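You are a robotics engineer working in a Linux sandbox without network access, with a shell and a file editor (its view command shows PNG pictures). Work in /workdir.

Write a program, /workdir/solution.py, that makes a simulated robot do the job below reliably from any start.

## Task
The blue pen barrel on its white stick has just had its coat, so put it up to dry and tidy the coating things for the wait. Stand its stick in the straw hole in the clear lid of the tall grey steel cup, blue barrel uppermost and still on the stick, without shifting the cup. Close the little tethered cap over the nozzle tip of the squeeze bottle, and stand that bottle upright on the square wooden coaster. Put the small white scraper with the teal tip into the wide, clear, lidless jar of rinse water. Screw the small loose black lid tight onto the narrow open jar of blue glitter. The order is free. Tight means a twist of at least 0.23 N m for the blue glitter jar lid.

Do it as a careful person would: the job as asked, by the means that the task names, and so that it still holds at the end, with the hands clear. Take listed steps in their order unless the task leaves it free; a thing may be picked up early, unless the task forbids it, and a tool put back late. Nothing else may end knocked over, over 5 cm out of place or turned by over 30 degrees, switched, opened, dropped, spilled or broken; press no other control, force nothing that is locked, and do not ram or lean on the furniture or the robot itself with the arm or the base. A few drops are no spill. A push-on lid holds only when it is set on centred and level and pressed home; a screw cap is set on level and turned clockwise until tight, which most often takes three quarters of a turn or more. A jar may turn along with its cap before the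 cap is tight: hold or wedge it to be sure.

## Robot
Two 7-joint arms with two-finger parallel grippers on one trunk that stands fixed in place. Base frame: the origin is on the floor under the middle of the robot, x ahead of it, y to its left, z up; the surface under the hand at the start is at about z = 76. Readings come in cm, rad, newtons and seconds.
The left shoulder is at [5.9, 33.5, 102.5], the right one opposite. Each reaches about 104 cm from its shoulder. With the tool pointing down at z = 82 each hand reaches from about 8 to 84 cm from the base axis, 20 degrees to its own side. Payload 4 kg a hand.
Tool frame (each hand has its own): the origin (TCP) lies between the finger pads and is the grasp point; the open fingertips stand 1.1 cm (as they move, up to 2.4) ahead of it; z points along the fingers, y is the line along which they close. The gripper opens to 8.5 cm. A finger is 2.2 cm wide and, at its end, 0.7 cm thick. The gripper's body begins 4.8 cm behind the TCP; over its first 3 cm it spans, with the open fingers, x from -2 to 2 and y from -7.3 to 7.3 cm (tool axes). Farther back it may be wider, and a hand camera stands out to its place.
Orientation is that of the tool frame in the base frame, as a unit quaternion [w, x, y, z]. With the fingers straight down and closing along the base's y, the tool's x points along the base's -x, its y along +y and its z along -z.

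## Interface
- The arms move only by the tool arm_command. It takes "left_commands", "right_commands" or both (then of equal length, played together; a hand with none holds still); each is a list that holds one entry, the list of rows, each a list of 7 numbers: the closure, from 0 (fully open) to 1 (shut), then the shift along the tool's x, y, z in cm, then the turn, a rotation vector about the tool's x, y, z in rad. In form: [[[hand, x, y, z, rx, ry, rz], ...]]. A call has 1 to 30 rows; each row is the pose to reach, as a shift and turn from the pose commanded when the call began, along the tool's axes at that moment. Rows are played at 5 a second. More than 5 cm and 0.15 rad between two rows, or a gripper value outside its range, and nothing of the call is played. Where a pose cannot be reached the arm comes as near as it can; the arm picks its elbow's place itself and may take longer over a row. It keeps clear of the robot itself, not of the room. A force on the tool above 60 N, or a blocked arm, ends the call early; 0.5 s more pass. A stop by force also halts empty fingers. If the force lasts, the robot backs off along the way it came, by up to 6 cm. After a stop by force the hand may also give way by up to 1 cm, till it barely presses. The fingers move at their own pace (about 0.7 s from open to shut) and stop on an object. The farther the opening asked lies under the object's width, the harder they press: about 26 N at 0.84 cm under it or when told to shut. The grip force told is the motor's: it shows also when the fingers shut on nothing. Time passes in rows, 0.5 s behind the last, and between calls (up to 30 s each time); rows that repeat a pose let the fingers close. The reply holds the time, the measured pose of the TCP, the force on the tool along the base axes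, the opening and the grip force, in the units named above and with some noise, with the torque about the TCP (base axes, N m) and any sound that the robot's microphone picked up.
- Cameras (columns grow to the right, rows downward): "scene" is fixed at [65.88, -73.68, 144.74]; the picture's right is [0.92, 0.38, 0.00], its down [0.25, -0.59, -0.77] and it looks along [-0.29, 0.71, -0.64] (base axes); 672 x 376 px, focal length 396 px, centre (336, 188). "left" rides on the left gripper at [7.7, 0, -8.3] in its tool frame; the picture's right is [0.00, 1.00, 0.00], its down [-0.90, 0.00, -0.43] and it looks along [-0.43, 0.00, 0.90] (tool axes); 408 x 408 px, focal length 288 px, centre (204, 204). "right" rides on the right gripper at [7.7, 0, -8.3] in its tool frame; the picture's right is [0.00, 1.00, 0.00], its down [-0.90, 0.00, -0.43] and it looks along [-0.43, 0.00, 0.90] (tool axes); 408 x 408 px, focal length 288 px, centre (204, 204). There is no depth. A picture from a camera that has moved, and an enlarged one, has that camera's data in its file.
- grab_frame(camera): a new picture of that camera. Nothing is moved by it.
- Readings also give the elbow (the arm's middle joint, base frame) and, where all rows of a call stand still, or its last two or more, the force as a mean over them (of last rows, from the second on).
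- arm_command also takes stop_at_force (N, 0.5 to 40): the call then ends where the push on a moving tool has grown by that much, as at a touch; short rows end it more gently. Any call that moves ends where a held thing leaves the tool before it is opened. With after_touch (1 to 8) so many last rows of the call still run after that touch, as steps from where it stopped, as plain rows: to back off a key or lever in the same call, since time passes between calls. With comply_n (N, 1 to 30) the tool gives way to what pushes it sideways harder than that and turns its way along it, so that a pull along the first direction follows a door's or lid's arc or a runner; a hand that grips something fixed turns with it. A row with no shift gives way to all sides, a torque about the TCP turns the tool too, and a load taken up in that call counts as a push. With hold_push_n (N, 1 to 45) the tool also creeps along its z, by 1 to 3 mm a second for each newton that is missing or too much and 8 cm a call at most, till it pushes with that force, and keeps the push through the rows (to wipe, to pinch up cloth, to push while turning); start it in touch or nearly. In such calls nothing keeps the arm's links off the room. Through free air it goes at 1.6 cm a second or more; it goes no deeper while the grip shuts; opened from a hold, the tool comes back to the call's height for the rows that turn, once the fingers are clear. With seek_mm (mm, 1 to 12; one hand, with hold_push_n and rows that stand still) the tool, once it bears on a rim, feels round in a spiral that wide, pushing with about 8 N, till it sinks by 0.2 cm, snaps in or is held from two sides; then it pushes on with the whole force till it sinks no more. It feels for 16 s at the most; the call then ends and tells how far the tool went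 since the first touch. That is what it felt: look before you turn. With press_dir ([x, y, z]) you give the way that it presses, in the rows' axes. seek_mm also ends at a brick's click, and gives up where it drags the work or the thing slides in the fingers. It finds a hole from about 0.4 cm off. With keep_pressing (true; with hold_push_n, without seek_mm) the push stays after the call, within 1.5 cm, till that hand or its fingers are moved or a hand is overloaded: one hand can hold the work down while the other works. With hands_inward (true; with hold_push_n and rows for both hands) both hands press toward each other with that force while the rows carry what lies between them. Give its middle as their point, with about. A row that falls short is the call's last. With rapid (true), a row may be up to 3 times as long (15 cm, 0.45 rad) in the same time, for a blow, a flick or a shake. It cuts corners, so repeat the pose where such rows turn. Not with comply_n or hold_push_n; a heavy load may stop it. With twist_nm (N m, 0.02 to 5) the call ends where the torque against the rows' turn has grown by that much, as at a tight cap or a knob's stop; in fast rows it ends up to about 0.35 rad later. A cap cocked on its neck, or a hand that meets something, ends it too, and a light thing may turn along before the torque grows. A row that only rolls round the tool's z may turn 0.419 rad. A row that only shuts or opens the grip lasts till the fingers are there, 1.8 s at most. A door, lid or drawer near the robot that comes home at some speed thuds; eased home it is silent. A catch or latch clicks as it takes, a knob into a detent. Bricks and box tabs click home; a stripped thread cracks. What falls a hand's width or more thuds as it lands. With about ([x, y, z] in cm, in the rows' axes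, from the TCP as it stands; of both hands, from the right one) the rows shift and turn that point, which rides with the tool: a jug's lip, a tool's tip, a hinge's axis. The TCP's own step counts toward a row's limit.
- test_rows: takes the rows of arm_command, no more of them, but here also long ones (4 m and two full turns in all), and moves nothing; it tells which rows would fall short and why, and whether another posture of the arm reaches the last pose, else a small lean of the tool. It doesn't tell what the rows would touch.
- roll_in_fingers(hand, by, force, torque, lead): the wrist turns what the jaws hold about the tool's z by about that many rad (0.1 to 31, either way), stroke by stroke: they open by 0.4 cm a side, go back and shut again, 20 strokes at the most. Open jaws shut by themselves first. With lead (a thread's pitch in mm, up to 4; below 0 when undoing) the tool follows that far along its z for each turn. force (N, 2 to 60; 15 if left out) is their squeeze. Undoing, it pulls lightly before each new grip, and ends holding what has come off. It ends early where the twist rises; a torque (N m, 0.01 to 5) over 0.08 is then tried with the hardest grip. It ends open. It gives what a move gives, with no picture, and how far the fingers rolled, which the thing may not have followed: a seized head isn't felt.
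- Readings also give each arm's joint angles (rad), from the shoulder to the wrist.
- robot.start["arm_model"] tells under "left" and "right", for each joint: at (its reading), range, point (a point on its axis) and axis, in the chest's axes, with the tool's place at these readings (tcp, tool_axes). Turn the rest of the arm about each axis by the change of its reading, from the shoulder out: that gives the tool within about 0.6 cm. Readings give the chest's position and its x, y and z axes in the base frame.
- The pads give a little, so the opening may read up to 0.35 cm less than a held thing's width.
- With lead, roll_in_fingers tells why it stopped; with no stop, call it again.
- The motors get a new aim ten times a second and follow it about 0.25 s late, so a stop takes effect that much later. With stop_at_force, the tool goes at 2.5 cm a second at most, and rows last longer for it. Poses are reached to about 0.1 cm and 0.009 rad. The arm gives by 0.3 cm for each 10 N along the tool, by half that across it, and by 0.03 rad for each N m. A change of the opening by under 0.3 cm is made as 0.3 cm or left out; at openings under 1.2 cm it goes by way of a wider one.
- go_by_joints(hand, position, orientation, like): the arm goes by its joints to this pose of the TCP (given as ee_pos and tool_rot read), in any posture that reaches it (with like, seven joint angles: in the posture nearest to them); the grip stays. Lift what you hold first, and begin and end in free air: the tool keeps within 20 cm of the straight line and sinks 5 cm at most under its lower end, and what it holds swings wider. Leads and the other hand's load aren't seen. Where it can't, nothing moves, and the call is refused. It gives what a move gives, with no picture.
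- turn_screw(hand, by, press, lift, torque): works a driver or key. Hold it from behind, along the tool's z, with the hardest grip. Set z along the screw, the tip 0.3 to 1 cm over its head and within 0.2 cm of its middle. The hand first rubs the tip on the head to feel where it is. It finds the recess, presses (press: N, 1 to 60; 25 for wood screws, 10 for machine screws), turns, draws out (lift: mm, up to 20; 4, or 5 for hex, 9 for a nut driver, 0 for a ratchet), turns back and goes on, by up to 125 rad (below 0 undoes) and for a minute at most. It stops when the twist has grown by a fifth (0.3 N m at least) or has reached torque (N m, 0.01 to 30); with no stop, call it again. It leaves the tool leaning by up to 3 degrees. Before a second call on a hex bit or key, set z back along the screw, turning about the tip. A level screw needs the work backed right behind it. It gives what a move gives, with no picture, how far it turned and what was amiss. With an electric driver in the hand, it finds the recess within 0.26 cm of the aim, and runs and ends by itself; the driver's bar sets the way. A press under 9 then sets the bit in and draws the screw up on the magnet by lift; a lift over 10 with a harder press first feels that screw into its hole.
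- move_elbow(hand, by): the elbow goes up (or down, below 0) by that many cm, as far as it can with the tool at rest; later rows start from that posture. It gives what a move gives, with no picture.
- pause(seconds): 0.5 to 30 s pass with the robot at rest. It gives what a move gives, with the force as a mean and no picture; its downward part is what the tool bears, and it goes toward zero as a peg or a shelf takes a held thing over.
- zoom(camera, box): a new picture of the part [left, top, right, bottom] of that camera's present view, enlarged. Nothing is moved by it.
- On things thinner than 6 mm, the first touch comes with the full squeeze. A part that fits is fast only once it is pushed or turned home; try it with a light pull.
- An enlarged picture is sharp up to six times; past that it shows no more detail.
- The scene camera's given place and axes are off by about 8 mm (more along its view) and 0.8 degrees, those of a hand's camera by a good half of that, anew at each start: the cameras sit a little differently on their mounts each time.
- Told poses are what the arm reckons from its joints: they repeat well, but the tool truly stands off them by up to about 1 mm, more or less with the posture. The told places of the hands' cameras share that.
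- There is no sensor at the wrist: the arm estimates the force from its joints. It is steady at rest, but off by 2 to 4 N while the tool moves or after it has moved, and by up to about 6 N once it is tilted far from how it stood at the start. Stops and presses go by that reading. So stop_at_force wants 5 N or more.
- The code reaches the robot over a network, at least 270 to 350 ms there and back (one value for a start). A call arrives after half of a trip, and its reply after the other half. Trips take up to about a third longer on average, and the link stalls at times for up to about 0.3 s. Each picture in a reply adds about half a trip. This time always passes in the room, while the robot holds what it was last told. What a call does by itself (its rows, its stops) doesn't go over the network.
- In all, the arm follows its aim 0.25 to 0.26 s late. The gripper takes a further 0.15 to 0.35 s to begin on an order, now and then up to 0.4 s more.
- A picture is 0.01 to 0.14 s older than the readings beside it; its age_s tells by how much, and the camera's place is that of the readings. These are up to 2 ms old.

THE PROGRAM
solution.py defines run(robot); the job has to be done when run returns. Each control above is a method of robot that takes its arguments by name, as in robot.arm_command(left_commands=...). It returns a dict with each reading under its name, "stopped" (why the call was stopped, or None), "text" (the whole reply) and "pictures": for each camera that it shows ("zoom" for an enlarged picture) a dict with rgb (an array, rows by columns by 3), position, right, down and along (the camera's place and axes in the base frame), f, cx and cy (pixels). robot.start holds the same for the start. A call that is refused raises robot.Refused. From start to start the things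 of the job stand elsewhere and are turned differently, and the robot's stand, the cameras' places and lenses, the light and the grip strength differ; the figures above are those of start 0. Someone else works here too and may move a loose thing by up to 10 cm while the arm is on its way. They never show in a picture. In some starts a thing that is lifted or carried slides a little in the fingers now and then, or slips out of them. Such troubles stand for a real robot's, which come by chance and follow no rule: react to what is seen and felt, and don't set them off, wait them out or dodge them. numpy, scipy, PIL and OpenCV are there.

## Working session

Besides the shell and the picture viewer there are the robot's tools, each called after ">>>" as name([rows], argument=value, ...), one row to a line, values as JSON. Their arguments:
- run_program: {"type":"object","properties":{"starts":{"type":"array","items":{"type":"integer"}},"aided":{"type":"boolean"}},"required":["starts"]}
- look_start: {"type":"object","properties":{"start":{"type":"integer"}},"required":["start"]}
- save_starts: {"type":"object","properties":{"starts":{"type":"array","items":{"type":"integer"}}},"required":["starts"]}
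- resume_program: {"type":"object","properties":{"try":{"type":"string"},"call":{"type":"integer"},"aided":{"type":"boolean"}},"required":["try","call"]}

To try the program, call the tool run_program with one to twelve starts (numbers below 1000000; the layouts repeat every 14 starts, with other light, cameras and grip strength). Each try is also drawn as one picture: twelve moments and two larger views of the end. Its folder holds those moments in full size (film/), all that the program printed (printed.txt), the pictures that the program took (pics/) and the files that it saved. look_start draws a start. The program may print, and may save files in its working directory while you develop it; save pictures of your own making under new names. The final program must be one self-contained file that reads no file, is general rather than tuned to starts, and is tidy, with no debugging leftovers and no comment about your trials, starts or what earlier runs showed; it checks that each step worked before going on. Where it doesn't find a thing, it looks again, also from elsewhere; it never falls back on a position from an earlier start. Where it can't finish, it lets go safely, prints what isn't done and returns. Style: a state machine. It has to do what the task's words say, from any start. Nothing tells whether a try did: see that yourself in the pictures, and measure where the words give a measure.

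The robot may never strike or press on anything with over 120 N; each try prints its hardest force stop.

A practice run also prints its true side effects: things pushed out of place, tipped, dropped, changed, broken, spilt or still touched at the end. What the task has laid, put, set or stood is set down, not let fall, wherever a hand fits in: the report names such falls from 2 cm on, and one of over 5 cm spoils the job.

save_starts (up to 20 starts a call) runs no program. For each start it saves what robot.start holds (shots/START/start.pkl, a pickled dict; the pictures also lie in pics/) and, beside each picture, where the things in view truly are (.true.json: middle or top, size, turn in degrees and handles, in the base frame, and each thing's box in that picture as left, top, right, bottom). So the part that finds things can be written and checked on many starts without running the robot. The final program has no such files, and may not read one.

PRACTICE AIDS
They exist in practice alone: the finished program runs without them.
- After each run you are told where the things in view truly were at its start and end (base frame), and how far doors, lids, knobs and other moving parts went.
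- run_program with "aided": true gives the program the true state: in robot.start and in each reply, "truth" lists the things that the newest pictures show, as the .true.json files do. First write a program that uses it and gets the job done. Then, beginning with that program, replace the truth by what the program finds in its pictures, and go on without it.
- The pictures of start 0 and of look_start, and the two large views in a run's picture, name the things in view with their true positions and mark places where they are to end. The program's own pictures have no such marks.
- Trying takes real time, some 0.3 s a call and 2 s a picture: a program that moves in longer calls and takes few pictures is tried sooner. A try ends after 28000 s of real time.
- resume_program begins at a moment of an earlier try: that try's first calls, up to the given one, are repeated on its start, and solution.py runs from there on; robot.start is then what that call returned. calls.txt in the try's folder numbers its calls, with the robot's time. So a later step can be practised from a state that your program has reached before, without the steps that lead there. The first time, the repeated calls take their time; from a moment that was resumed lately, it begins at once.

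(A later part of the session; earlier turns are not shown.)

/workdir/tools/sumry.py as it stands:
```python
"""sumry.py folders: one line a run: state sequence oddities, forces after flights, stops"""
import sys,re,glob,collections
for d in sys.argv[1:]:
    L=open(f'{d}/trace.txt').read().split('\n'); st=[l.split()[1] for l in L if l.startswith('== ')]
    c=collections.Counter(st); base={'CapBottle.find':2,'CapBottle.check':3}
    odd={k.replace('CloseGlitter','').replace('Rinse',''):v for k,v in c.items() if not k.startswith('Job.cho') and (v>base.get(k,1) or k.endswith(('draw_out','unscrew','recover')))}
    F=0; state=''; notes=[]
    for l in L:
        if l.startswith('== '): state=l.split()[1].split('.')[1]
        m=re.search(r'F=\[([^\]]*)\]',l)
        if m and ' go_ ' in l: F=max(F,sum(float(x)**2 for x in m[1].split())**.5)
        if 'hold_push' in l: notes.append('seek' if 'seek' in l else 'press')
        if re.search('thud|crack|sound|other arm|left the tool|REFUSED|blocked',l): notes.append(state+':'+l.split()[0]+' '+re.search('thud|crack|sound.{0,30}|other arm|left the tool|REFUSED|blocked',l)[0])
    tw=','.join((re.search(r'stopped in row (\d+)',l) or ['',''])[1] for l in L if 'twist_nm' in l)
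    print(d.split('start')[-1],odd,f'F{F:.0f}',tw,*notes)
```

>>> run_program(starts=[31,32,33,34,35,36,37,38,39,40,41,42])

```text
start 31: the program ran to its end; ended at 672 s after 235 calls; force stops 0; side effects: none; picture: runs/013_start31/film.png
truly, at the start (base frame, cm): bottle tip cap middle [67.6, -11.7, 94.4], turned to 72.0 degrees (shut 0.0, open 100.0); squeeze bottle middle [69.8, -10.1, 84.2], turned 49.0 degrees; wooden coaster middle [66.1, 9.1, 76.5], turned 97.0 degrees; silicone scraper middle [31.3, 8.0, 76.5], turned 26.0 degrees; rinse water jar middle [22.7, 31.3, 80.5], turned 179.0 degrees; blue glitter jar middle [34.3, -9.8, 79.7], turned -91.0 degrees; pen stick middle [55.0, -28.2, 76.7], turned 127.0 degrees; drying cup straw hole top [43.0, -10.0, 83.9], turned -90.0 degrees; clear cup lid middle [43.0, -9.6, 93.2], turned -90.0 degrees; crumpled paper scrap middle [41.8, -13.0, 88.6], turned -119.0 degrees; crumpled paper scrap middle [44.3, -12.9, 88.7], turned -26.0 degrees; crumpled paper scrap middle [39.9, -11.0, 89.0], turned -7.0 degrees; crumpled paper scrap middle [40.2, -8.9, 89.0], turned -51.0 degrees; crumpled paper scrap middle [43.1, -13.2, 87.3], turned 100.0 degrees; crumpled paper scrap middle [41.8, -7.4, 89.1], turned 116.0 degrees; crumpled paper scrap middle [45.2, -12.3, 87.2], turned 175.0 degrees
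truly, at the end (base frame, cm): bottle tip cap middle [65.8, 8.9, 96.2], turned to -0.0 degrees (shut 0.0, open 100.0); squeeze bottle middle [66.0, 9.2, 85.0], turned 69.0 degrees; wooden coaster middle [66.1, 9.1, 76.5], turned 97.0 degrees; silicone scraper middle [22.8, 31.4, 81.3], turned -34.0 degrees; rinse water jar middle [22.7, 31.3, 80.5], turned 179.0 degrees; blue glitter jar middle [33.9, -7.7, 79.7], turned -98.0 degrees; pen stick middle [43.0, -9.9, 93.3], turned -152.0 degrees; tumbler middle [57.0, -56.9, 85.8], turned -83.0 degrees; left turner arm middle [55.2, -42.1, 85.8], turned to 0.0 degrees (shut 0.0, open 360.0); top-coated pen barrel middle [43.0, -9.8, 106.3], turned -152.0 degrees; right turner arm middle [64.9, -55.9, 85.8], turned to -0.0 degrees (shut 0.0, open 360.0)
truly, parts that move: bottle tip cap turns from 0 (shut) to 100 (open) degrees: 72 at the start, -0 to 72 on the way, -0 at the end; left turner arm turns from 0 (shut) to 360 (open) degrees: 0 at the start, 0 to 0 on the way, 0 at the end; right turner arm turns from 0 (shut) to 360 (open) degrees: -0 at the start, -0 to -0 on the way, -0 at the end; stand pole slides from 0 (shut) to 130 (open) mm: 0.1 at the start, 0.1 to 0.1 on the way, 0.1 at the end; stand twist clutch turns from 0 (shut) to 90 (open) degrees: 0 at the start, 0 to 0 on the way, 0 at the end; phone holder turns from 0 (shut) to 80 (open) degrees: 0 at the start, 0 to 0 on the way, 0 at the end; phone holder jaw slides from 0 (shut) to 28 (open) mm: -0 at the start, -0 to -0 on the way, -0 at the end; heat gun button slides from 0 (shut) to 2 (open) mm: -0 at the start, -0 to -0 on the way, -0 at the end
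Done: put the scraper into the jar of rinse water
Done: screw the black lid tight onto the glitter jar
Done: close the tip cap of the squeeze bottle
Done: stand the squeeze bottle on the coaster
Done: stand the pen's stick in the straw hole of the cup
clock 671.7 calls 235 pics 60

start 32: the program ran to its end; ended at 592 s after 201 calls; force stops 0; side effects: none; picture: runs/013_start32/film.png
truly, at the start (base frame, cm): bottle tip cap middle [75.2, 15.5, 94.4], turned to 72.0 degrees (shut 0.0, open 100.0); squeeze bottle middle [74.0, 13.1, 84.2], turned -103.0 degrees; wooden coaster middle [61.5, -4.9, 76.5], turned 125.0 degrees; silicone scraper middle [44.7, 10.7, 76.5], turned 18.0 degrees; rinse water jar middle [41.5, 37.0, 80.5], turned 159.0 degrees; blue glitter jar middle [30.6, 0.9, 79.7], turned -167.0 degrees; pen stick middle [55.0, -28.2, 76.7], turned 127.0 degrees; clear cup lid middle [43.0, -9.6, 93.2], turned -90.0 degrees; crumpled paper scrap middle [40.2, -8.9, 89.0], turned -51.0 degrees; crumpled paper scrap middle [39.9, -11.0, 89.0], turned -7.0 degrees; crumpled paper scrap middle [41.8, -7.4, 89.1], turned 116.0 degrees; crumpled paper scrap middle [44.3, -7.1, 88.7], turned -142.0 degrees; crumpled paper scrap middle [41.8, -13.0, 88.6], turned -119.0 degrees; crumpled paper scrap middle [44.3, -12.9, 88.7], turned -26.0 degrees; crumpled paper scrap middle [40.5, -12.0, 87.6], turned -124.0 degrees; crumpled paper scrap middle [42.8, -6.8, 87.6], turned 100.0 degrees
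truly, at the end (base frame, cm): bottle tip cap middle [61.9, -4.7, 96.2], turned to -0.0 degrees (shut 0.0, open 100.0); squeeze bottle middle [61.5, -4.9, 85.0], turned -142.0 degrees; wooden coaster middle [61.5, -4.9, 76.5], turned 125.0 degrees; silicone scraper middle [41.9, 37.2, 81.3], turned -75.0 degrees; rinse water jar middle [41.5, 37.0, 80.5], turned 159.0 degrees; blue glitter jar middle [30.8, 1.1, 79.7], turned -168.0 degrees; pen stick middle [42.8, -9.9, 93.3], turned -150.0 degrees; tumbler middle [57.0, -56.9, 85.8], turned -83.0 degrees; left turner arm middle [55.2, -42.1, 85.8], turned to 0.0 degrees (shut 0.0, open 360.0); top-coated pen barrel middle [42.8, -9.9, 106.3], turned -150.0 degrees; right turner arm middle [64.9, -55.9, 85.8], turned to -0.0 degrees (shut 0.0, open 360.0)
truly, parts that move: bottle tip cap turns from 0 (shut) to 100 (open) degrees: 72 at the start, 0 to 72 on the way, -0 at the end; left turner arm turns from 0 (shut) to 360 (open) degrees: 0 at the start, 0 to 0 on the way, 0 at the end; right turner arm turns from 0 (shut) to 360 (open) degrees: -0 at the start, -0 to -0 on the way, -0 at the end; heat gun button slides from 0 (shut) to 2 (open) mm: -0 at the start, -0 to -0 on the way, -0 at the end; stand pole slides from 0 (shut) to 130 (open) mm: 0.1 at the start, 0.1 to 0.1 on the way, 0.1 at the end; stand twist clutch turns from 0 (shut) to 90 (open) degrees: 0 at the start, 0 to 0 on the way, 0 at the end
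Done: put the scraper into the jar of rinse water
Done: screw the black lid tight onto the glitter jar
Done: close the tip cap of the squeeze bottle
Done: stand the squeeze bottle on the coaster
Done: stand the pen's stick in the straw hole of the cup
clock 591.7 calls 201 pics 53

start 33: the program ran to its end; ended at 651 s after 219 calls; force stops 0; side effects: none; picture: runs/013_start33/film.png
truly, at the start (base frame, cm): bottle tip cap middle [65.1, -5.4, 94.4], turned to 72.0 degrees (shut 0.0, open 100.0); squeeze bottle middle [63.6, -7.7, 84.2], turned -110.0 degrees; wooden coaster middle [63.9, 12.1, 76.5], turned -21.0 degrees; silicone scraper middle [42.2, 10.3, 76.5], turned 78.0 degrees; rinse water jar middle [28.2, 42.2, 80.5], turned -27.0 degrees; blue glitter jar middle [30.2, -6.2, 79.7], turned -164.0 degrees; pen stick middle [55.0, -28.2, 76.7], turned 127.0 degrees; drying cup straw hole top [43.0, -10.0, 83.9], turned -90.0 degrees; clear cup lid middle [43.0, -9.6, 93.2], turned -90.0 degrees; crumpled paper scrap middle [44.3, -12.9, 88.7], turned -26.0 degrees; crumpled paper scrap middle [41.8, -13.0, 88.6], turned -119.0 degrees; crumpled paper scrap middle [39.9, -11.0, 89.0], turned -7.0 degrees; crumpled paper scrap middle [40.2, -8.9, 89.0], turned -51.0 degrees; crumpled paper scrap middle [41.8, -7.4, 89.1], turned 116.0 degrees; crumpled paper scrap middle [44.3, -7.1, 88.7], turned -142.0 degrees; crumpled paper scrap middle [43.1, -13.2, 87.3], turned 100.0 degrees
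truly, at the end (base frame, cm): bottle tip cap middle [64.3, 12.2, 96.2], turned to -0.0 degrees (shut 0.0, open 100.0); squeeze bottle middle [64.2, 11.9, 85.0], turned -89.0 degrees; wooden coaster middle [63.9, 12.1, 76.5], turned -21.0 degrees; silicone scraper middle [28.5, 42.7, 81.3], turned -46.0 degrees; rinse water jar middle [28.2, 42.2, 80.5], turned -27.0 degrees; blue glitter jar middle [30.2, -6.1, 79.7], turned -170.0 degrees; pen stick middle [43.1, -10.3, 93.3], turned -153.0 degrees; tumbler middle [57.0, -56.9, 85.8], turned -83.0 degrees; left turner arm middle [55.2, -42.1, 85.8], turned to 0.0 degrees (shut 0.0, open 360.0); top-coated pen barrel middle [43.2, -10.7, 106.3], turned -153.0 degrees; right turner arm middle [64.9, -55.9, 85.8], turned to -0.0 degrees (shut 0.0, open 360.0)
truly, parts that move: bottle tip cap turns from 0 (shut) to 100 (open) degrees: 72 at the start, -0 to 72 on the way, -0 at the end; left turner arm turns from 0 (shut) to 360 (open) degrees: 0 at the start, 0 to 0 on the way, 0 at the end; right turner arm turns from 0 (shut) to 360 (open) degrees: -0 at the start, -0 to -0 on the way, -0 at the end; stand pole slides from 0 (shut) to 130 (open) mm: 0.1 at the start, 0.1 to 0.1 on the way, 0.1 at the end; stand twist clutch turns from 0 (shut) to 90 (open) degrees: 0 at the start, 0 to 0 on the way, 0 at the end; heat gun button slides from 0 (shut) to 2 (open) mm: -0 at the start, -0 to -0 on the way, -0 at the end
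Done: put the scraper into the jar of rinse water
Done: screw the black lid tight onto the glitter jar
Done: close the tip cap of the squeeze bottle
Done: stand the squeeze bottle on the coaster
Done: stand the pen's stick in the straw hole of the cup
clock 651.2 calls 219 pics 57

start 34: the program ran to its end; ended at 594 s after 207 calls; force stops 0; side effects: none; picture: runs/013_start34/film.png
truly, at the start (base frame, cm): bottle tip cap middle [78.2, 9.6, 94.4], turned to 72.0 degrees (shut 0.0, open 100.0); squeeze bottle middle [78.2, 12.3, 84.2], turned 105.0 degrees; wooden coaster middle [64.8, 4.1, 76.5], turned 40.0 degrees; silicone scraper middle [38.8, 1.7, 76.5], turned 124.0 degrees; rinse water jar middle [30.9, 30.6, 80.5], turned -142.0 degrees; blue glitter jar middle [37.9, 12.1, 79.7], turned -122.0 degrees; pen stick middle [60.0, -28.2, 76.7], turned 127.0 degrees; drying cup straw hole top [48.0, -10.0, 83.9], turned -90.0 degrees; clear cup lid middle [48.0, -9.6, 93.2], turned -90.0 degrees; crumpled paper scrap middle [44.9, -11.0, 89.0], turned -7.0 degrees; crumpled paper scrap middle [45.2, -8.9, 89.0], turned -51.0 degrees; crumpled paper scrap middle [46.8, -7.4, 89.1], turned 116.0 degrees; crumpled paper scrap middle [46.8, -13.0, 88.6], turned -119.0 degrees; crumpled paper scrap middle [49.3, -7.1, 88.7], turned -142.0 degrees; crumpled paper scrap middle [49.3, -12.9, 88.7], turned -26.0 degrees; crumpled paper scrap middle [45.8, -7.7, 87.7], turned -168.0 degrees
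truly, at the end (base frame, cm): bottle tip cap middle [64.8, 3.3, 96.2], turned to -0.0 degrees (shut 0.0, open 100.0); squeeze bottle middle [64.8, 3.7, 85.0], turned 105.0 degrees; wooden coaster middle [64.8, 4.1, 76.5], turned 40.0 degrees; silicone scraper middle [30.6, 30.4, 81.4], turned 104.0 degrees; rinse water jar middle [30.9, 30.6, 80.5], turned -142.0 degrees; blue glitter jar middle [37.9, 12.1, 79.7], turned -122.0 degrees; pen stick middle [48.1, -9.8, 93.3], turned -170.0 degrees; tumbler middle [62.0, -56.9, 85.8], turned -83.0 degrees; left turner arm middle [60.2, -42.1, 85.8], turned to 0.0 degrees (shut 0.0, open 360.0); top-coated pen barrel middle [48.2, -9.4, 106.3], turned -170.0 degrees
truly, parts that move: bottle tip cap turns from 0 (shut) to 100 (open) degrees: 72 at the start, 0 to 72 on the way, -0 at the end; left turner arm turns from 0 (shut) to 360 (open) degrees: 0 at the start, 0 to 0 on the way, 0 at the end; heat gun button slides from 0 (shut) to 2 (open) mm: -0 at the start, -0 to -0 on the way, -0 at the end; stand pole slides from 0 (shut) to 130 (open) mm: 0.1 at the start, 0.1 to 0.1 on the way, 0.1 at the end; stand twist clutch turns from 0 (shut) to 90 (open) degrees: 0 at the start, 0 to 0 on the way, 0 at the end; phone holder turns from 0 (shut) to 80 (open) degrees: 0 at the start, 0 to 0 on the way, 0 at the end
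Done: put the scraper into the jar of rinse water
Done: screw the black lid tight onto the glitter jar
Done: close the tip cap of the squeeze bottle
Done: stand the squeeze bottle on the coaster
Done: stand the pen's stick in the straw hole of the cup
clock 594.3 calls 207 pics 56

start 35: the program ran to its end; ended at 567 s after 208 calls; force stops 0; side effects: none; picture: runs/013_start35/film.png
truly, at the start (base frame, cm): bottle tip cap middle [66.4, -2.7, 94.4], turned to 72.0 degrees (shut 0.0, open 100.0); squeeze bottle middle [64.0, -4.1, 84.2], turned -136.0 degrees; wooden coaster middle [59.8, 12.8, 76.5], turned 97.0 degrees; silicone scraper middle [26.9, 7.0, 76.5], turned 72.0 degrees; rinse water jar middle [25.1, 25.8, 80.5], turned -61.0 degrees; blue glitter jar middle [34.7, 8.9, 79.7], turned -140.0 degrees; pen stick middle [55.0, -28.2, 76.7], turned 127.0 degrees; clear cup lid middle [43.0, -9.6, 93.2], turned -90.0 degrees; crumpled paper scrap middle [41.8, -12.9, 88.6], turned -119.0 degrees; crumpled paper scrap middle [44.3, -12.9, 88.7], turned -26.0 degrees; crumpled paper scrap middle [39.9, -11.0, 89.0], turned -7.0 degrees; crumpled paper scrap middle [40.2, -8.9, 89.0], turned -51.0 degrees; crumpled paper scrap middle [45.2, -12.2, 87.2], turned 175.0 degrees; crumpled paper scrap middle [41.8, -7.4, 89.1], turned 116.0 degrees; crumpled paper scrap middle [44.3, -7.1, 88.7], turned -142.0 degrees; crumpled paper scrap middle [40.8, -7.7, 87.7], turned -168.0 degrees
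truly, at the end (base frame, cm): bottle tip cap middle [59.9, 13.2, 96.2], turned to -0.0 degrees (shut 0.0, open 100.0); squeeze bottle middle [59.6, 12.9, 85.0], turned -115.0 degrees; wooden coaster middle [59.8, 12.8, 76.5], turned 97.0 degrees; silicone scraper middle [25.3, 26.1, 81.3], turned -61.0 degrees; rinse water jar middle [25.1, 25.8, 80.5], turned -61.0 degrees; blue glitter jar middle [34.6, 8.9, 79.7], turned -148.0 degrees; pen stick middle [42.9, -9.9, 93.3], turned -151.0 degrees; tumbler middle [57.0, -56.9, 85.8], turned -83.0 degrees; left turner arm middle [55.2, -42.0, 85.8], turned to 0.0 degrees (shut 0.0, open 360.0); top-coated pen barrel middle [43.0, -9.9, 106.3], turned -151.0 degrees; right turner arm middle [64.9, -55.9, 85.8], turned to -0.0 degrees (shut 0.0, open 360.0)
truly, parts that move: bottle tip cap turns from 0 (shut) to 100 (open) degrees: 72 at the start, -0 to 72 on the way, -0 at the end; left turner arm turns from 0 (shut) to 360 (open) degrees: 0 at the start, 0 to 0 on the way, 0 at the end; stand pole slides from 0 (shut) to 130 (open) mm: 0.1 at the start, 0.1 to 0.1 on the way, 0.1 at the end; stand twist clutch turns from 0 (shut) to 90 (open) degrees: 0 at the start, 0 to 0 on the way, 0 at the end; heat gun button slides from 0 (shut) to 2 (open) mm: -0 at the start, -0 to -0 on the way, -0 at the end; phone holder turns from 0 (shut) to 80 (open) degrees: 0 at the start, 0 to 0 on the way, 0 at the end; scale tare button slides from 0 (shut) to 2 (open) mm: -0 at the start, -0 to -0 on the way, -0 at the end; phone holder jaw slides from 0 (shut) to 28 (open) mm: -0 at the start, -0 to -0 on the way, -0 at the end
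Done: put the scraper into the jar of rinse water
Done: screw the black lid tight onto the glitter jar
Done: close the tip cap of the squeeze bottle
Done: stand the squeeze bottle on the coaster
Done: stand the pen's stick in the straw hole of the cup
clock 566.7 calls 208 pics 53

start 36: the program ran to its end; ended at 737 s after 259 calls; force stops 0; side effects: none; picture: runs/013_start36/film.png
truly, at the start (base frame, cm): bottle tip cap middle [54.9, -9.8, 94.4], turned to 72.0 degrees (shut 0.0, open 100.0); squeeze bottle middle [57.6, -9.6, 84.2], turned 17.0 degrees; wooden coaster middle [60.8, 2.5, 76.5], turned 178.0 degrees; silicone scraper middle [25.2, 12.4, 76.5], turned -26.0 degrees; rinse water jar middle [33.5, 46.5, 80.5], turned -54.0 degrees; blue glitter jar middle [35.5, 0.4, 79.7], turned 104.0 degrees; pen stick middle [55.0, -28.2, 76.7], turned 127.0 degrees; drying cup straw hole top [43.0, -10.0, 83.9], turned -90.0 degrees; clear cup lid middle [43.0, -9.6, 93.2], turned -90.0 degrees; crumpled paper scrap middle [44.3, -12.9, 88.7], turned -26.0 degrees; crumpled paper scrap middle [41.8, -13.0, 88.6], turned -119.0 degrees; crumpled paper scrap middle [39.9, -11.0, 89.0], turned -7.0 degrees; crumpled paper scrap middle [40.2, -8.9, 89.0], turned -51.0 degrees; crumpled paper scrap middle [41.8, -7.4, 89.1], turned 116.0 degrees; crumpled paper scrap middle [44.3, -7.1, 88.7], turned -142.0 degrees; nozzle cap middle [57.6, -9.6, 93.5], turned 17.0 degrees
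truly, at the end (base frame, cm): bottle tip cap middle [60.5, 2.7, 96.2], turned to -0.0 degrees (shut 0.0, open 100.0); squeeze bottle middle [60.9, 2.7, 85.0], turned 18.0 degrees; wooden coaster middle [60.8, 2.5, 76.5], turned 178.0 degrees; silicone scraper middle [33.7, 46.9, 81.3], turned -56.0 degrees; rinse water jar middle [33.5, 46.5, 80.5], turned -54.0 degrees; blue glitter jar middle [35.5, 0.3, 79.7], turned 102.0 degrees; pen stick middle [43.1, -10.3, 93.3], turned -151.0 degrees; tumbler middle [57.0, -56.9, 85.8], turned -83.0 degrees; left turner arm middle [55.2, -42.1, 85.8], turned to 0.0 degrees (shut 0.0, open 360.0); top-coated pen barrel middle [43.3, -10.8, 106.3], turned -151.0 degrees; right turner arm middle [64.9, -55.9, 85.8], turned to -0.0 degrees (shut 0.0, open 360.0)
truly, parts that move: bottle tip cap turns from 0 (shut) to 100 (open) degrees: 72 at the start, 0 to 72 on the way, -0 at the end; left turner arm turns from 0 (shut) to 360 (open) degrees: 0 at the start, 0 to 0 on the way, 0 at the end; right turner arm turns from 0 (shut) to 360 (open) degrees: -0 at the start, -0 to -0 on the way, -0 at the end; scale tare button slides from 0 (shut) to 2 (open) mm: -0 at the start, -0 to -0 on the way, -0 at the end; phone holder turns from 0 (shut) to 80 (open) degrees: 0 at the start, 0 to 0 on the way, 0 at the end; stand pole slides from 0 (shut) to 130 (open) mm: 0.1 at the start, 0.1 to 0.1 on the way, 0.1 at the end; phone holder jaw slides from 0 (shut) to 28 (open) mm: -0 at the start, -0 to -0 on the way, -0 at the end; stand twist clutch turns from 0 (shut) to 90 (open) degrees: 0 at the start, 0 to 0 on the way, 0 at the end
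Trouble in 'check' (stand the pen's stick in the straw hole of the cup): the pen does not show upright in the cup
Trouble in 'check' (stand the pen's stick in the straw hole of the cup): the pen does not show upright in the cup
Done: put the scraper into the jar of rinse water
Done: screw the black lid tight onto the glitter jar
Done: close the tip cap of the squeeze bottle
Done: stand the squeeze bottle on the coaster
Done: stand the pen's stick in the straw hole of the cup
clock 736.8 calls 259 pics 75

start 37: the program ran to its end; ended at 707 s after 249 calls; force stops 0; side effects: none; picture: runs/013_start37/film.png
truly, at the start (base frame, cm): bottle tip cap middle [61.5, -7.7, 94.4], turned to 72.0 degrees (shut 0.0, open 100.0); squeeze bottle middle [60.0, -10.0, 84.2], turned -109.0 degrees; wooden coaster middle [60.5, 9.4, 76.5], turned -145.0 degrees; silicone scraper middle [33.6, 16.9, 76.5], turned -153.0 degrees; rinse water jar middle [34.6, 44.7, 80.5], turned 60.0 degrees; blue glitter jar middle [32.9, -3.8, 79.7], turned 65.0 degrees; pen stick middle [55.0, -28.2, 76.7], turned 127.0 degrees; drying cup straw hole top [43.0, -10.0, 83.9], turned -90.0 degrees; clear cup lid middle [43.0, -9.6, 93.2], turned -90.0 degrees; crumpled paper scrap middle [40.2, -8.9, 89.0], turned -51.0 degrees; crumpled paper scrap middle [41.8, -7.4, 89.1], turned 116.0 degrees; crumpled paper scrap middle [44.3, -12.9, 88.7], turned -26.0 degrees; crumpled paper scrap middle [44.3, -7.1, 88.7], turned -142.0 degrees; crumpled paper scrap middle [45.2, -12.2, 87.2], turned 175.0 degrees; crumpled paper scrap middle [45.3, -7.7, 87.3], turned 159.0 degrees; crumpled paper scrap middle [46.0, -10.9, 86.2], turned 179.0 degrees
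truly, at the end (base frame, cm): bottle tip cap middle [60.4, 9.8, 96.2], turned to -0.0 degrees (shut 0.0, open 100.0); squeeze bottle middle [60.4, 9.5, 85.0], turned -69.0 degrees; wooden coaster middle [60.5, 9.4, 76.5], turned -145.0 degrees; silicone scraper middle [34.6, 45.0, 81.3], turned -14.0 degrees; rinse water jar middle [34.6, 44.7, 80.5], turned 60.0 degrees; blue glitter jar middle [32.9, -3.2, 79.7], turned 62.0 degrees; pen stick middle [43.0, -10.0, 93.3], turned -150.0 degrees; tumbler middle [57.0, -56.9, 85.8], turned -83.0 degrees; left turner arm middle [55.2, -42.0, 85.8], turned to 0.0 degrees (shut 0.0, open 360.0); top-coated pen barrel middle [43.0, -10.0, 106.3], turned -150.0 degrees; right turner arm middle [64.9, -55.9, 85.8], turned to -0.0 degrees (shut 0.0, open 360.0)
truly, parts that move: bottle tip cap turns from 0 (shut) to 100 (open) degrees: 72 at the start, 0 to 72 on the way, -0 at the end; left turner arm turns from 0 (shut) to 360 (open) degrees: 0 at the start, 0 to 0 on the way, 0 at the end; right turner arm turns from 0 (shut) to 360 (open) degrees: -0 at the start, -0 to -0 on the way, -0 at the end; stand pole slides from 0 (shut) to 130 (open) mm: 0.1 at the start, 0.1 to 0.1 on the way, 0.1 at the end; stand twist clutch turns from 0 (shut) to 90 (open) degrees: 0 at the start, 0 to 0 on the way, 0 at the end; phone holder turns from 0 (shut) to 80 (open) degrees: 0 at the start, 0 to 0 on the way, 0 at the end; phone holder jaw slides from 0 (shut) to 28 (open) mm: -0 at the start, -0 to -0 on the way, -0 at the end; heat gun button slides from 0 (shut) to 2 (open) mm: -0 at the start, -0 to -0 on the way, -0 at the end
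Done: put the scraper into the jar of rinse water
Done: screw the black lid tight onto the glitter jar
Done: close the tip cap of the squeeze bottle
Done: stand the squeeze bottle on the coaster
Done: stand the pen's stick in the straw hole of the cup
clock 707.0 calls 249 pics 64

start 38: the program ran to its end; ended at 557 s after 196 calls; force stops 0; side effects: none; picture: runs/013_start38/film.png
truly, at the start (base frame, cm): bottle tip cap middle [73.3, -2.9, 94.4], turned to 72.0 degrees (shut 0.0, open 100.0); squeeze bottle middle [71.8, -5.2, 84.2], turned -109.0 degrees; wooden coaster middle [65.2, 5.3, 76.5], turned 88.0 degrees; silicone scraper middle [37.6, 6.9, 76.5], turned -91.0 degrees; rinse water jar middle [29.4, 29.1, 80.5], turned -179.0 degrees; blue glitter jar middle [24.9, -5.7, 79.7], turned 41.0 degrees; pen stick middle [55.0, -33.2, 76.7], turned 127.0 degrees; drying cup straw hole top [43.0, -15.0, 83.9], turned -90.0 degrees; clear cup lid middle [43.0, -14.6, 93.2], turned -90.0 degrees; crumpled paper scrap middle [39.9, -16.0, 89.0], turned -7.0 degrees; crumpled paper scrap middle [41.8, -18.0, 88.6], turned -119.0 degrees; crumpled paper scrap middle [44.3, -17.9, 88.7], turned -26.0 degrees; crumpled paper scrap middle [40.2, -13.9, 89.0], turned -51.0 degrees; crumpled paper scrap middle [41.8, -12.4, 89.1], turned 116.0 degrees; crumpled paper scrap middle [45.2, -17.3, 87.2], turned 175.0 degrees; crumpled paper scrap middle [44.3, -12.1, 88.7], turned -142.0 degrees
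truly, at the end (base frame, cm): bottle tip cap middle [65.8, 5.6, 96.2], turned to -0.0 degrees (shut 0.0, open 100.0); squeeze bottle middle [65.5, 5.2, 85.0], turned -109.0 degrees; wooden coaster middle [65.2, 5.3, 76.5], turned 88.0 degrees; silicone scraper middle [29.5, 29.2, 81.3], turned -58.0 degrees; rinse water jar middle [29.4, 29.1, 80.5], turned -179.0 degrees; blue glitter jar middle [25.1, -5.6, 79.7], turned 41.0 degrees; pen stick middle [43.0, -15.0, 93.3], turned -160.0 degrees; left turner arm middle [55.2, -47.1, 85.8], turned to 0.0 degrees (shut 0.0, open 360.0); top-coated pen barrel middle [43.0, -15.0, 106.3], turned -160.0 degrees; tumbler middle [57.0, -61.9, 85.8], turned -83.0 degrees; crumpled paper scrap middle [41.8, -17.9, 88.5], turned -116.0 degrees; clear cup lid middle [43.0, -14.6, 93.2], turned -90.0 degrees; crumpled paper scrap middle [44.2, -18.0, 88.6], turned -24.0 degrees; crumpled paper scrap middle [43.1, -18.2, 87.2], turned 109.0 degrees; crumpled paper scrap middle [45.3, -17.2, 87.3], turned 170.0 degrees; crumpled paper scrap middle [44.2, -17.8, 85.8], turned -32.0 degrees
truly, parts that move: bottle tip cap turns from 0 (shut) to 100 (open) degrees: 72 at the start, 0 to 72 on the way, -0 at the end; left turner arm turns from 0 (shut) to 360 (open) degrees: 0 at the start, 0 to 0 on the way, 0 at the end; right turner arm turns from 0 (shut) to 360 (open) degrees: -0 at the start, -0 to -0 on the way, -0 at the end; heat gun button slides from 0 (shut) to 2 (open) mm: -0 at the start, -0 to -0 on the way, -0 at the end; stand twist clutch turns from 0 (shut) to 90 (open) degrees: 0 at the start, 0 to 0 on the way, 0 at the end; stand pole slides from 0 (shut) to 130 (open) mm: 0.1 at the start, 0.1 to 0.1 on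 the way, 0.1 at the end; phone holder turns from 0 (shut) to 80 (open) degrees: 0 at the start, 0 to 0 on the way, 0 at the end; phone holder jaw slides from 0 (shut) to 28 (open) mm: -0 at the start, -0 to -0 on the way, -0 at the end
Done: put the scraper into the jar of rinse water
Done: screw the black lid tight onto the glitter jar
Done: close the tip cap of the squeeze bottle
Done: stand the squeeze bottle on the coaster
Done: stand the pen's stick in the straw hole of the cup
clock 556.6 calls 196 pics 53

start 39: the program ran to its end; ended at 705 s after 244 calls; force stops 0; side effects: none; picture: runs/013_start39/film.png
truly, at the start (base frame, cm): bottle tip cap middle [69.2, 1.7, 94.4], turned to 72.0 degrees (shut 0.0, open 100.0); squeeze bottle middle [71.9, 2.0, 84.2], turned 20.0 degrees; wooden coaster middle [60.0, 7.8, 76.5], turned -100.0 degrees; silicone scraper middle [28.0, 12.5, 76.5], turned -75.0 degrees; rinse water jar middle [35.8, 54.0, 80.5], turned -178.0 degrees; blue glitter jar middle [32.6, -0.1, 79.7], turned 4.0 degrees; pen stick middle [55.0, -23.2, 76.7], turned 127.0 degrees; drying cup straw hole top [43.0, -5.0, 83.9], turned -90.0 degrees; clear cup lid middle [43.0, -4.6, 93.2], turned -90.0 degrees; crumpled paper scrap middle [44.3, -7.9, 88.7], turned -26.0 degrees; crumpled paper scrap middle [41.8, -8.0, 88.6], turned -119.0 degrees; crumpled paper scrap middle [39.9, -6.0, 89.0], turned -7.0 degrees; crumpled paper scrap middle [40.2, -3.9, 89.0], turned -51.0 degrees; crumpled paper scrap middle [40.6, -7.0, 87.6], turned -124.0 degrees; crumpled paper scrap middle [45.2, -7.3, 87.2], turned 175.0 degrees; crumpled paper scrap middle [41.8, -2.4, 89.1], turned 116.0 degrees
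truly, at the end (base frame, cm): bottle tip cap middle [59.6, 8.3, 96.2], turned to -0.0 degrees (shut 0.0, open 100.0); squeeze bottle middle [59.9, 8.0, 85.0], turned -20.0 degrees; wooden coaster middle [60.0, 7.8, 76.5], turned -100.0 degrees; silicone scraper middle [35.8, 53.8, 81.3], turned 156.0 degrees; rinse water jar middle [35.8, 54.0, 80.5], turned -178.0 degrees; blue glitter jar middle [32.7, 0.3, 79.7], turned 4.0 degrees; pen stick middle [42.9, -4.9, 93.3], turned -159.0 degrees; tumbler middle [57.0, -51.9, 85.8], turned -83.0 degrees; left turner arm middle [55.2, -37.1, 85.8], turned to 0.0 degrees (shut 0.0, open 360.0); right turner arm middle [64.9, -50.9, 85.8], turned to -0.0 degrees (shut 0.0, open 360.0)
truly, parts that move: bottle tip cap turns from 0 (shut) to 100 (open) degrees: 72 at the start, 0 to 72 on the way, -0 at the end; left turner arm turns from 0 (shut) to 360 (open) degrees: 0 at the start, 0 to 0 on the way, 0 at the end; right turner arm turns from 0 (shut) to 360 (open) degrees: -0 at the start, -0 to -0 on the way, -0 at the end; scale tare button slides from 0 (shut) to 2 (open) mm: -0 at the start, -0 to -0 on the way, -0 at the end; stand pole slides from 0 (shut) to 130 (open) mm: 0.1 at the start, 0.1 to 0.1 on the way, 0.1 at the end; heat gun button slides from 0 (shut) to 2 (open) mm: -0 at the start, -0 to -0 on the way, -0 at the end; stand twist clutch turns from 0 (shut) to 90 (open) degrees: 0 at the start, 0 to 0 on the way, 0 at the end; phone holder turns from 0 (shut) to 80 (open) degrees: 0 at the start, 0 to 0 on the way, 0 at the end
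Done: put the scraper into the jar of rinse water
Done: screw the black lid tight onto the glitter jar
Done: close the tip cap of the squeeze bottle
Done: stand the squeeze bottle on the coaster
Done: stand the pen's stick in the straw hole of the cup
clock 704.6 calls 244 pics 64

start 40: the program ran to its end; ended at 574 s after 208 calls; force stops 0; side effects: none; picture: runs/013_start40/film.png
truly, at the start (base frame, cm): bottle tip cap middle [73.4, 11.5, 94.4], turned to 72.0 degrees (shut 0.0, open 100.0); squeeze bottle middle [72.1, 13.9, 84.2], turned 132.0 degrees; wooden coaster middle [59.7, 4.3, 76.5], turned -159.0 degrees; silicone scraper middle [30.2, -2.8, 76.5], turned 168.0 degrees; rinse water jar middle [43.5, 6.2, 80.5], turned 159.0 degrees; blue glitter jar middle [33.2, 11.3, 79.7], turned 177.0 degrees; pen stick middle [55.0, -28.2, 76.7], turned 127.0 degrees; drying cup straw hole top [43.0, -10.0, 83.9], turned -90.0 degrees; clear cup lid middle [43.0, -9.6, 93.2], turned -90.0 degrees; crumpled paper scrap middle [39.9, -11.0, 89.0], turned -7.0 degrees; crumpled paper scrap middle [40.2, -8.9, 89.0], turned -51.0 degrees; crumpled paper scrap middle [41.8, -13.0, 88.6], turned -119.0 degrees; crumpled paper scrap middle [41.8, -7.4, 89.1], turned 116.0 degrees; crumpled paper scrap middle [44.3, -12.9, 88.7], turned -26.0 degrees; crumpled paper scrap middle [40.5, -12.0, 87.6], turned -124.0 degrees; crumpled paper scrap middle [44.3, -7.1, 88.7], turned -142.0 degrees
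truly, at the end (base frame, cm): bottle tip cap middle [60.0, 3.8, 96.2], turned to -0.0 degrees (shut 0.0, open 100.0); squeeze bottle middle [59.9, 4.1, 85.0], turned 132.0 degrees; wooden coaster middle [59.7, 4.3, 76.5], turned -159.0 degrees; silicone scraper middle [43.6, 6.0, 81.3], turned -144.0 degrees; rinse water jar middle [43.5, 6.2, 80.5], turned 159.0 degrees; blue glitter jar middle [33.2, 11.2, 79.7], turned 174.0 degrees; pen stick middle [43.3, -10.1, 93.3], turned -150.0 degrees; tumbler middle [57.0, -56.9, 85.8], turned -83.0 degrees; left turner arm middle [55.2, -42.1, 85.8], turned to 0.0 degrees (shut 0.0, open 360.0); top-coated pen barrel middle [43.5, -10.3, 106.3], turned -150.0 degrees; right turner arm middle [64.9, -55.9, 85.8], turned to -0.0 degrees (shut 0.0, open 360.0)
truly, parts that move: bottle tip cap turns from 0 (shut) to 100 (open) degrees: 72 at the start, -0 to 72 on the way, -0 at the end; left turner arm turns from 0 (shut) to 360 (open) degrees: 0 at the start, 0 to 0 on the way, 0 at the end; right turner arm turns from 0 (shut) to 360 (open) degrees: -0 at the start, -0 to -0 on the way, -0 at the end; stand pole slides from 0 (shut) to 130 (open) mm: 0.1 at the start, 0.1 to 0.1 on the way, 0.1 at the end; stand twist clutch turns from 0 (shut) to 90 (open) degrees: 0 at the start, 0 to 0 on the way, 0 at the end; phone holder turns from 0 (shut) to 80 (open) degrees: 0 at the start, 0 to 0 on the way, 0 at the end; phone holder jaw slides from 0 (shut) to 28 (open) mm: -0 at the start, -0 to -0 on the way, -0 at the end; heat gun button slides from 0 (shut) to 2 (open) mm: -0 at the start, -0 to -0 on the way, -0 at the end
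Done: put the scraper into the jar of rinse water
Done: screw the black lid tight onto the glitter jar
Done: close the tip cap of the squeeze bottle
Done: stand the squeeze bottle on the coaster
Done: stand the pen's stick in the straw hole of the cup
clock 574.2 calls 208 pics 57

start 41: the program ran to its end; ended at 612 s after 225 calls; force stops 0; side effects: none; picture: runs/013_start41/film.png
truly, at the start (base frame, cm): bottle tip cap middle [79.3, 4.2, 94.4], turned to 72.0 degrees (shut 0.0, open 100.0); squeeze bottle middle [76.9, 5.5, 84.2], turned 166.0 degrees; wooden coaster middle [68.7, -6.4, 76.5], turned 15.0 degrees; silicone scraper middle [50.9, 1.3, 76.5], turned 34.0 degrees; rinse water jar middle [37.4, 25.1, 80.5], turned 92.0 degrees; blue glitter jar middle [36.8, -16.6, 79.7], turned 9.0 degrees; pen stick middle [60.0, -33.2, 76.7], turned 127.0 degrees; clear cup lid middle [48.0, -14.6, 93.2], turned -90.0 degrees; crumpled paper scrap middle [44.9, -16.0, 89.0], turned -7.0 degrees; crumpled paper scrap middle [46.8, -18.0, 88.6], turned -119.0 degrees; crumpled paper scrap middle [45.5, -17.0, 87.6], turned -124.0 degrees; crumpled paper scrap middle [49.3, -17.9, 88.7], turned -26.0 degrees; crumpled paper scrap middle [46.8, -12.4, 89.1], turned 116.0 degrees; crumpled paper scrap middle [50.2, -17.3, 87.2], turned 175.0 degrees; crumpled paper scrap middle [49.3, -12.1, 88.7], turned -142.0 degrees; crumpled paper scrap middle [50.3, -12.7, 87.3], turned 159.0 degrees
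truly, at the end (base frame, cm): bottle tip cap middle [69.0, -6.6, 96.2], turned to -0.0 degrees (shut 0.0, open 100.0); squeeze bottle middle [68.7, -6.3, 85.0], turned 146.0 degrees; wooden coaster middle [68.6, -6.4, 76.5], turned 15.0 degrees; silicone scraper middle [37.8, 25.1, 81.3], turned -102.0 degrees; rinse water jar middle [37.4, 25.1, 80.5], turned 92.0 degrees; blue glitter jar middle [36.7, -16.1, 79.7], turned 6.0 degrees; pen stick middle [48.2, -15.2, 93.3], turned -160.0 degrees; top-coated pen barrel middle [48.6, -15.5, 106.3], turned -160.0 degrees; left turner arm middle [60.2, -47.1, 85.8], turned to 0.0 degrees (shut 0.0, open 360.0); tumbler middle [62.0, -61.9, 85.8], turned -83.0 degrees; crumpled paper scrap middle [46.9, -18.0, 88.6], turned -114.0 degrees; crumpled paper scrap middle [44.9, -16.1, 89.1], turned -6.0 degrees; clear cup lid middle [48.0, -14.6, 93.2], turned -90.0 degrees; crumpled paper scrap middle [49.3, -18.0, 88.6], turned -24.0 degrees; crumpled paper scrap middle [48.1, -18.2, 87.2], turned 104.0 degrees; blue glitter jar lid middle [36.7, -16.1, 83.1], turned -15.0 degrees
truly, parts that move: bottle tip cap turns from 0 (shut) to 100 (open) degrees: 72 at the start, -0 to 72 on the way, -0 at the end; left turner arm turns from 0 (shut) to 360 (open) degrees: 0 at the start, 0 to 0 on the way, 0 at the end; heat gun button slides from 0 (shut) to 2 (open) mm: -0 at the start, -0 to -0 on the way, -0 at the end; stand pole slides from 0 (shut) to 130 (open) mm: 0.1 at the start, 0.1 to 0.1 on the way, 0.1 at the end; stand twist clutch turns from 0 (shut) to 90 (open) degrees: 0 at the start, 0 to 0 on the way, 0 at the end; phone holder turns from 0 (shut) to 80 (open) degrees: 0 at the start, 0 to 0 on the way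, 0 at the end; phone holder jaw slides from 0 (shut) to 28 (open) mm: -0 at the start, -0 to -0 on the way, -0 at the end; right turner arm turns from 0 (shut) to 360 (open) degrees: -0 at the start, -0 to -0 on the way, -0 at the end
Done: put the scraper into the jar of rinse water
Done: screw the black lid tight onto the glitter jar
Done: close the tip cap of the squeeze bottle
Done: stand the squeeze bottle on the coaster
Done: stand the pen's stick in the straw hole of the cup
clock 611.4 calls 225 pics 60

start 42: the program ran to its end; ended at 578 s after 201 calls; force stops 0; side effects: none; picture: runs/013_start42/film.png
truly, at the start (base frame, cm): bottle tip cap middle [60.4, -3.1, 94.4], turned to 72.0 degrees (shut 0.0, open 100.0); squeeze bottle middle [59.0, -5.4, 84.2], turned -107.0 degrees; wooden coaster middle [70.9, 13.1, 76.5], turned 70.0 degrees; silicone scraper middle [24.2, -12.6, 76.5], turned 53.0 degrees; rinse water jar middle [29.5, 31.0, 80.5], turned -160.0 degrees; blue glitter jar middle [37.7, 14.6, 79.7], turned 123.0 degrees; pen stick middle [55.0, -28.2, 76.7], turned 127.0 degrees; drying cup straw hole top [43.0, -10.0, 83.9], turned -90.0 degrees; clear cup lid middle [43.0, -9.6, 93.2], turned -90.0 degrees; crumpled paper scrap middle [44.3, -12.9, 88.7], turned -26.0 degrees; crumpled paper scrap middle [41.8, -13.0, 88.6], turned -119.0 degrees; crumpled paper scrap middle [39.9, -11.0, 89.0], turned -7.0 degrees; crumpled paper scrap middle [40.2, -8.9, 89.0], turned -51.0 degrees; crumpled paper scrap middle [41.8, -7.4, 89.1], turned 116.0 degrees; crumpled paper scrap middle [43.1, -13.2, 87.3], turned 100.0 degrees; crumpled paper scrap middle [40.5, -12.0, 87.6], turned -124.0 degrees
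truly, at the end (base frame, cm): bottle tip cap middle [71.3, 13.4, 96.2], turned to -0.0 degrees (shut 0.0, open 100.0); squeeze bottle middle [71.1, 13.1, 85.0], turned -106.0 degrees; wooden coaster middle [70.9, 13.1, 76.5], turned 70.0 degrees; silicone scraper middle [29.4, 31.1, 81.3], turned 102.0 degrees; rinse water jar middle [29.5, 31.0, 80.5], turned -160.0 degrees; blue glitter jar middle [37.8, 14.6, 79.7], turned 122.0 degrees; pen stick middle [43.1, -10.3, 93.3], turned -151.0 degrees; tumbler middle [57.0, -56.9, 85.8], turned -83.0 degrees; left turner arm middle [55.2, -42.1, 85.8], turned to 0.0 degrees (shut 0.0, open 360.0); top-coated pen barrel middle [43.3, -10.7, 106.3], turned -151.0 degrees; right turner arm middle [64.9, -55.9, 85.8], turned to -0.0 degrees (shut 0.0, open 360.0)
truly, parts that move: bottle tip cap turns from 0 (shut) to 100 (open) degrees: 72 at the start, 0 to 72 on the way, -0 at the end; left turner arm turns from 0 (shut) to 360 (open) degrees: 0 at the start, 0 to 0 on the way, 0 at the end; right turner arm turns from 0 (shut) to 360 (open) degrees: -0 at the start, -0 to -0 on the way, -0 at the end; stand pole slides from 0 (shut) to 130 (open) mm: 0.1 at the start, 0.1 to 0.1 on the way, 0.1 at the end; stand twist clutch turns from 0 (shut) to 90 (open) degrees: 0 at the start, 0 to 0 on the way, 0 at the end; heat gun button slides from 0 (shut) to 2 (open) mm: -0 at the start, -0 to -0 on the way, -0 at the end; phone holder turns from 0 (shut) to 80 (open) degrees: 0 at the start, 0 to 0 on the way, 0 at the end; phone holder jaw slides from 0 (shut) to 28 (open) mm: -0 at the start, -0 to -0 on the way, -0 at the end
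Done: put the scraper into the jar of rinse water
Done: screw the black lid tight onto the glitter jar
Done: close the tip cap of the squeeze bottle
Done: stand the squeeze bottle on the coaster
Done: stand the pen's stick in the straw hole of the cup
clock 577.4 calls 201 pics 53
```

```bash
cd /workdir; cp solution.py /tmp/dev013.py; cat src/*.py > /tmp/clean2.py; python3 tools/sumry.py runs/013_*; grep -n "fit pen" runs/013_*/trace.txt | awk -F: '{print $1, $3}' | sed 's/runs.013_//; s/.trace.txt//' | awk '{a[$1]=a[$1]" "$0} END{}1' | grep -v "pics=9" | cut -c1-110 | grep -E "start36"; for d in runs/013_*; do echo -n "$d "; grep "fit pen" $d/trace.txt | tail -1 | cut -c1-90; done; cat tools/pics.py
```

```text
31 {'Jar.find': 3, 'Jar.hold': 2, 'Jar.draw_out': 1, 'Jar.return_jar': 2} F4 ,,,,3,2,3 press
32 {} F3 ,,,,3,3,2 press
33 {'Scraper.find': 2, 'Scraper.pick': 2} F6 ,,,,3,3,2 press seek
34 {'Scraper.find': 2, 'Scraper.pick': 2, 'Scraper.draw_out': 1} F6 ,,,12,3,3
35 {} F6 ,,,,3,3,3
36 {'Job.survey': 3, 'Scraper.find': 2, 'Scraper.pick': 2, 'StandPen.find': 3, 'StandPen.check': 3, 'Job.recover': 2} F4 ,,,12,3,3
37 {'Scraper.find': 2, 'Scraper.pick': 2, 'Jar.find': 3, 'Jar.hold': 2, 'Jar.draw_out': 1, 'Jar.return_jar': 2} F5 ,,,,,3,3,2 press
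38 {} F4 ,,,,3,3,2
39 {'Scraper.find': 2, 'Scraper.pick': 2, 'Jar.find': 3, 'Jar.hold': 2, 'Jar.draw_out': 1, 'Jar.return_jar': 2} F7 ,,,,4,3,3
40 {'ShelveBottle.find': 2, 'ShelveBottle.pick': 2} F4 ,,,,3,3,2
41 {'Jar.find': 3, 'Jar.hold': 2, 'Jar.draw_out': 1, 'Jar.return_jar': 2} F5 ,,,12,3,3
42 {} F7 ,,,,2,3,3
start36    fit pen0 pics=10 0.83 at [ 57.73 -26.32  76.68] 0.9s
start36    fit pen0 pics=[50] 1.21 at [ 57.75 -26.35  76.68] 0.1s
start36    fit pen0 pics=[50] 1.21 at [ 57.75 -26.35  76.68] 0.3s
start36    fit pen0 pics=[51] 1.23 at [ 57.58 -26.38  76.68] 0.1s
start36    fit pen0 pics=[51] 1.23 at [ 57.56 -26.4   76.68] 0.2s
start36    fit pen0 pics=[52] 1.09 at [ 57.21 -26.65  76.68] 0.1s
start36    fit pen0 pics=[52] 1.08 at [ 57.28 -26.6   76.68] 0.4s
start36    fit pen0 pics=[53, 54] 0.67 at [ 43.02 -10.07 110.73] 0.1s
start36    fit pen0 pics=[53, 54] 0.77 at [ 43.06 -10.13 111.09] 0.5s
start36    fit pen0 pics=[56] 0.58 UNSURE at [42.3  -9.98 98.89] 0.2s
start36    fit pen0 pics=8 0.45 UNSURE at [ 54.1  -32.08  76.68] 0.7s
start36    fit pen0 pics=[65] 0.54 UNSURE at [42.14 -9.71 99.01] 0.2s
start36    fit pen0 pics=8 0.43 UNSURE at [ 52.52 -37.    76.68] 0.9s
start36    fit pen0 pics=[74] 0.76 at [42.38 -9.87 98.41] 0.1s
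runs/013_start31    fit pen0 pics=[59] 0.96 at [42.3  -9.43 98.59] 0.2s
runs/013_start32    fit pen0 pics=[52] 0.93 at [42.35 -9.73 98.54] 0.1s
runs/013_start33    fit pen0 pics=[56] 0.82 at [42.01 -9.48 98.75] 0.2s
runs/013_start34    fit pen0 pics=[55] 0.83 at [47.45 -9.57 98.55] 0.2s
runs/013_start35    fit pen0 pics=[52] 0.96 at [42.05 -9.47 98.68] 0.2s
runs/013_start36    fit pen0 pics=[74] 0.76 at [42.38 -9.87 98.41] 0.1s
runs/013_start37    fit pen0 pics=[63] 0.97 at [42.23 -9.44 98.82] 0.1s
runs/013_start38    fit pen0 pics=[52] 0.97 at [ 42.31 -14.53  98.65] 0.2s
runs/013_start39    fit pen0 pics=[63] 0.99 at [42.15 -4.75 98.63] 0.2s
runs/013_start40    fit pen0 pics=[56] 0.95 at [42.17 -9.64 98.67] 0.2s
runs/013_start41    fit pen0 pics=[59] 0.98 at [ 47.15 -14.57  98.76] 0.2s
runs/013_start42    fit pen0 pics=[52] 0.72 at [42.18 -9.57 98.63] 0.2s
"""pics.py folder out cols scale idx..."""
import sys,pickle,cv2,numpy as np
d=pickle.load(open(f'/workdir/runs/{sys.argv[1]}/dump.pkl','rb'))
cols=int(sys.argv[3]); sc=float(sys.argv[4]); ims=[]
for i in sys.argv[5:]:
    p=d['pics'][int(i)]; im=cv2.imdecode(p['data']['rgb'],cv2.IMREAD_COLOR)[:,:,::-1]
    im=cv2.resize(im,(int(408*sc),int(408*sc)),interpolation=cv2.INTER_AREA if sc*408<im.shape[0] else cv2.INTER_CUBIC)
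    cv2.putText(im,f"{i} {p['tag']}",(4,14),0,.45,(0,255,255),1); ims.append(im)
while len(ims)%cols: ims.append(0*ims[0])
cv2.imwrite('/workdir/view/'+sys.argv[2],np.vstack([np.hstack(ims[i:i+cols]) for i in range(0,len(ims),cols)]))
```

```bash
cd /workdir && python3 tools/pics.py 013_start36 a.png 3 1.1 53 54 55 56 65 74; grep -B3 -A12 "Scraper.pick" runs/013_start36/trace.txt | grep -E "fit|==" | head -20;  grep -A12 "ShelveBottle.pick" runs/013_start40/trace.txt | grep -E "fit|==" | head
```

```text
   fit scraper0 pics=[11] 1.27 at [25.05 12.07 76.5 ] 0.1s
   fit scraper0 pics=[11] 1.27 at [25.05 12.07 76.5 ] 0.2s
== RinseScraper.pick cpu=17
   fit scraper0 pics=[12] 1.32 at [25.02 11.83 76.5 ] 0.1s
   fit scraper0 pics=[12] 1.32 at [25.02 11.83 76.5 ] 0.2s
   fit scraper0 pics=[13] 0.12 UNSURE at [25.78 11.13 76.5 ] 0.1s
   fit scraper0 pics=[13] 1.11 at [29.19 15.16 76.5 ] 0.1s
   fit scraper0 pics=[14, 15] 1.33 at [29.19 15.26 76.5 ] 0.2s
   fit scraper0 pics=[14, 15] 1.33 at [29.19 15.26 76.5 ] 0.2s
   fit scraper1 pics=[14, 15] 0.77 at [28.28 15.64 76.5 ] 0.2s
== RinseScraper.pick cpu=20
   fit scraper0 pics=[16] 1.36 at [29.07 15.1  76.5 ] 0.1s
   fit scraper0 pics=[16] 1.36 at [29.08 15.09 76.5 ] 0.1s
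   fit scraper0 pics=[17] 1.26 at [29.16 15.04 76.5 ] 0.1s
   fit scraper0 pics=[17] 1.25 at [29.16 15.04 76.5 ] 0.2s
== ShelveBottle.pick cpu=30
   fit bottle0 pics=[36] 0.46 at [72.05 13.89 76.  ] 0.1s
   fit bottle0 pics=[36] 0.46 at [72.04 13.89 76.  ] 0.1s
   fit bottle0 pics=[37] 0.20 UNSURE at [72.18 13.8  76.  ] 0.1s
   fit bottle0 pics=[37] 0.20 UNSURE at [72.19 13.81 76.  ] 0.1s
== ShelveBottle.find cpu=31
== ShelveBottle.pick cpu=32
   fit bottle0 pics=[40] 0.44 at [71.97 13.87 76.  ] 0.1s
   fit bottle0 pics=[40] 0.44 at [71.98 13.87 76.  ] 0.1s
   fit bottle0 pics=[41] 0.18 UNSURE at [72.06 13.91 76.  ] 0.1s
```

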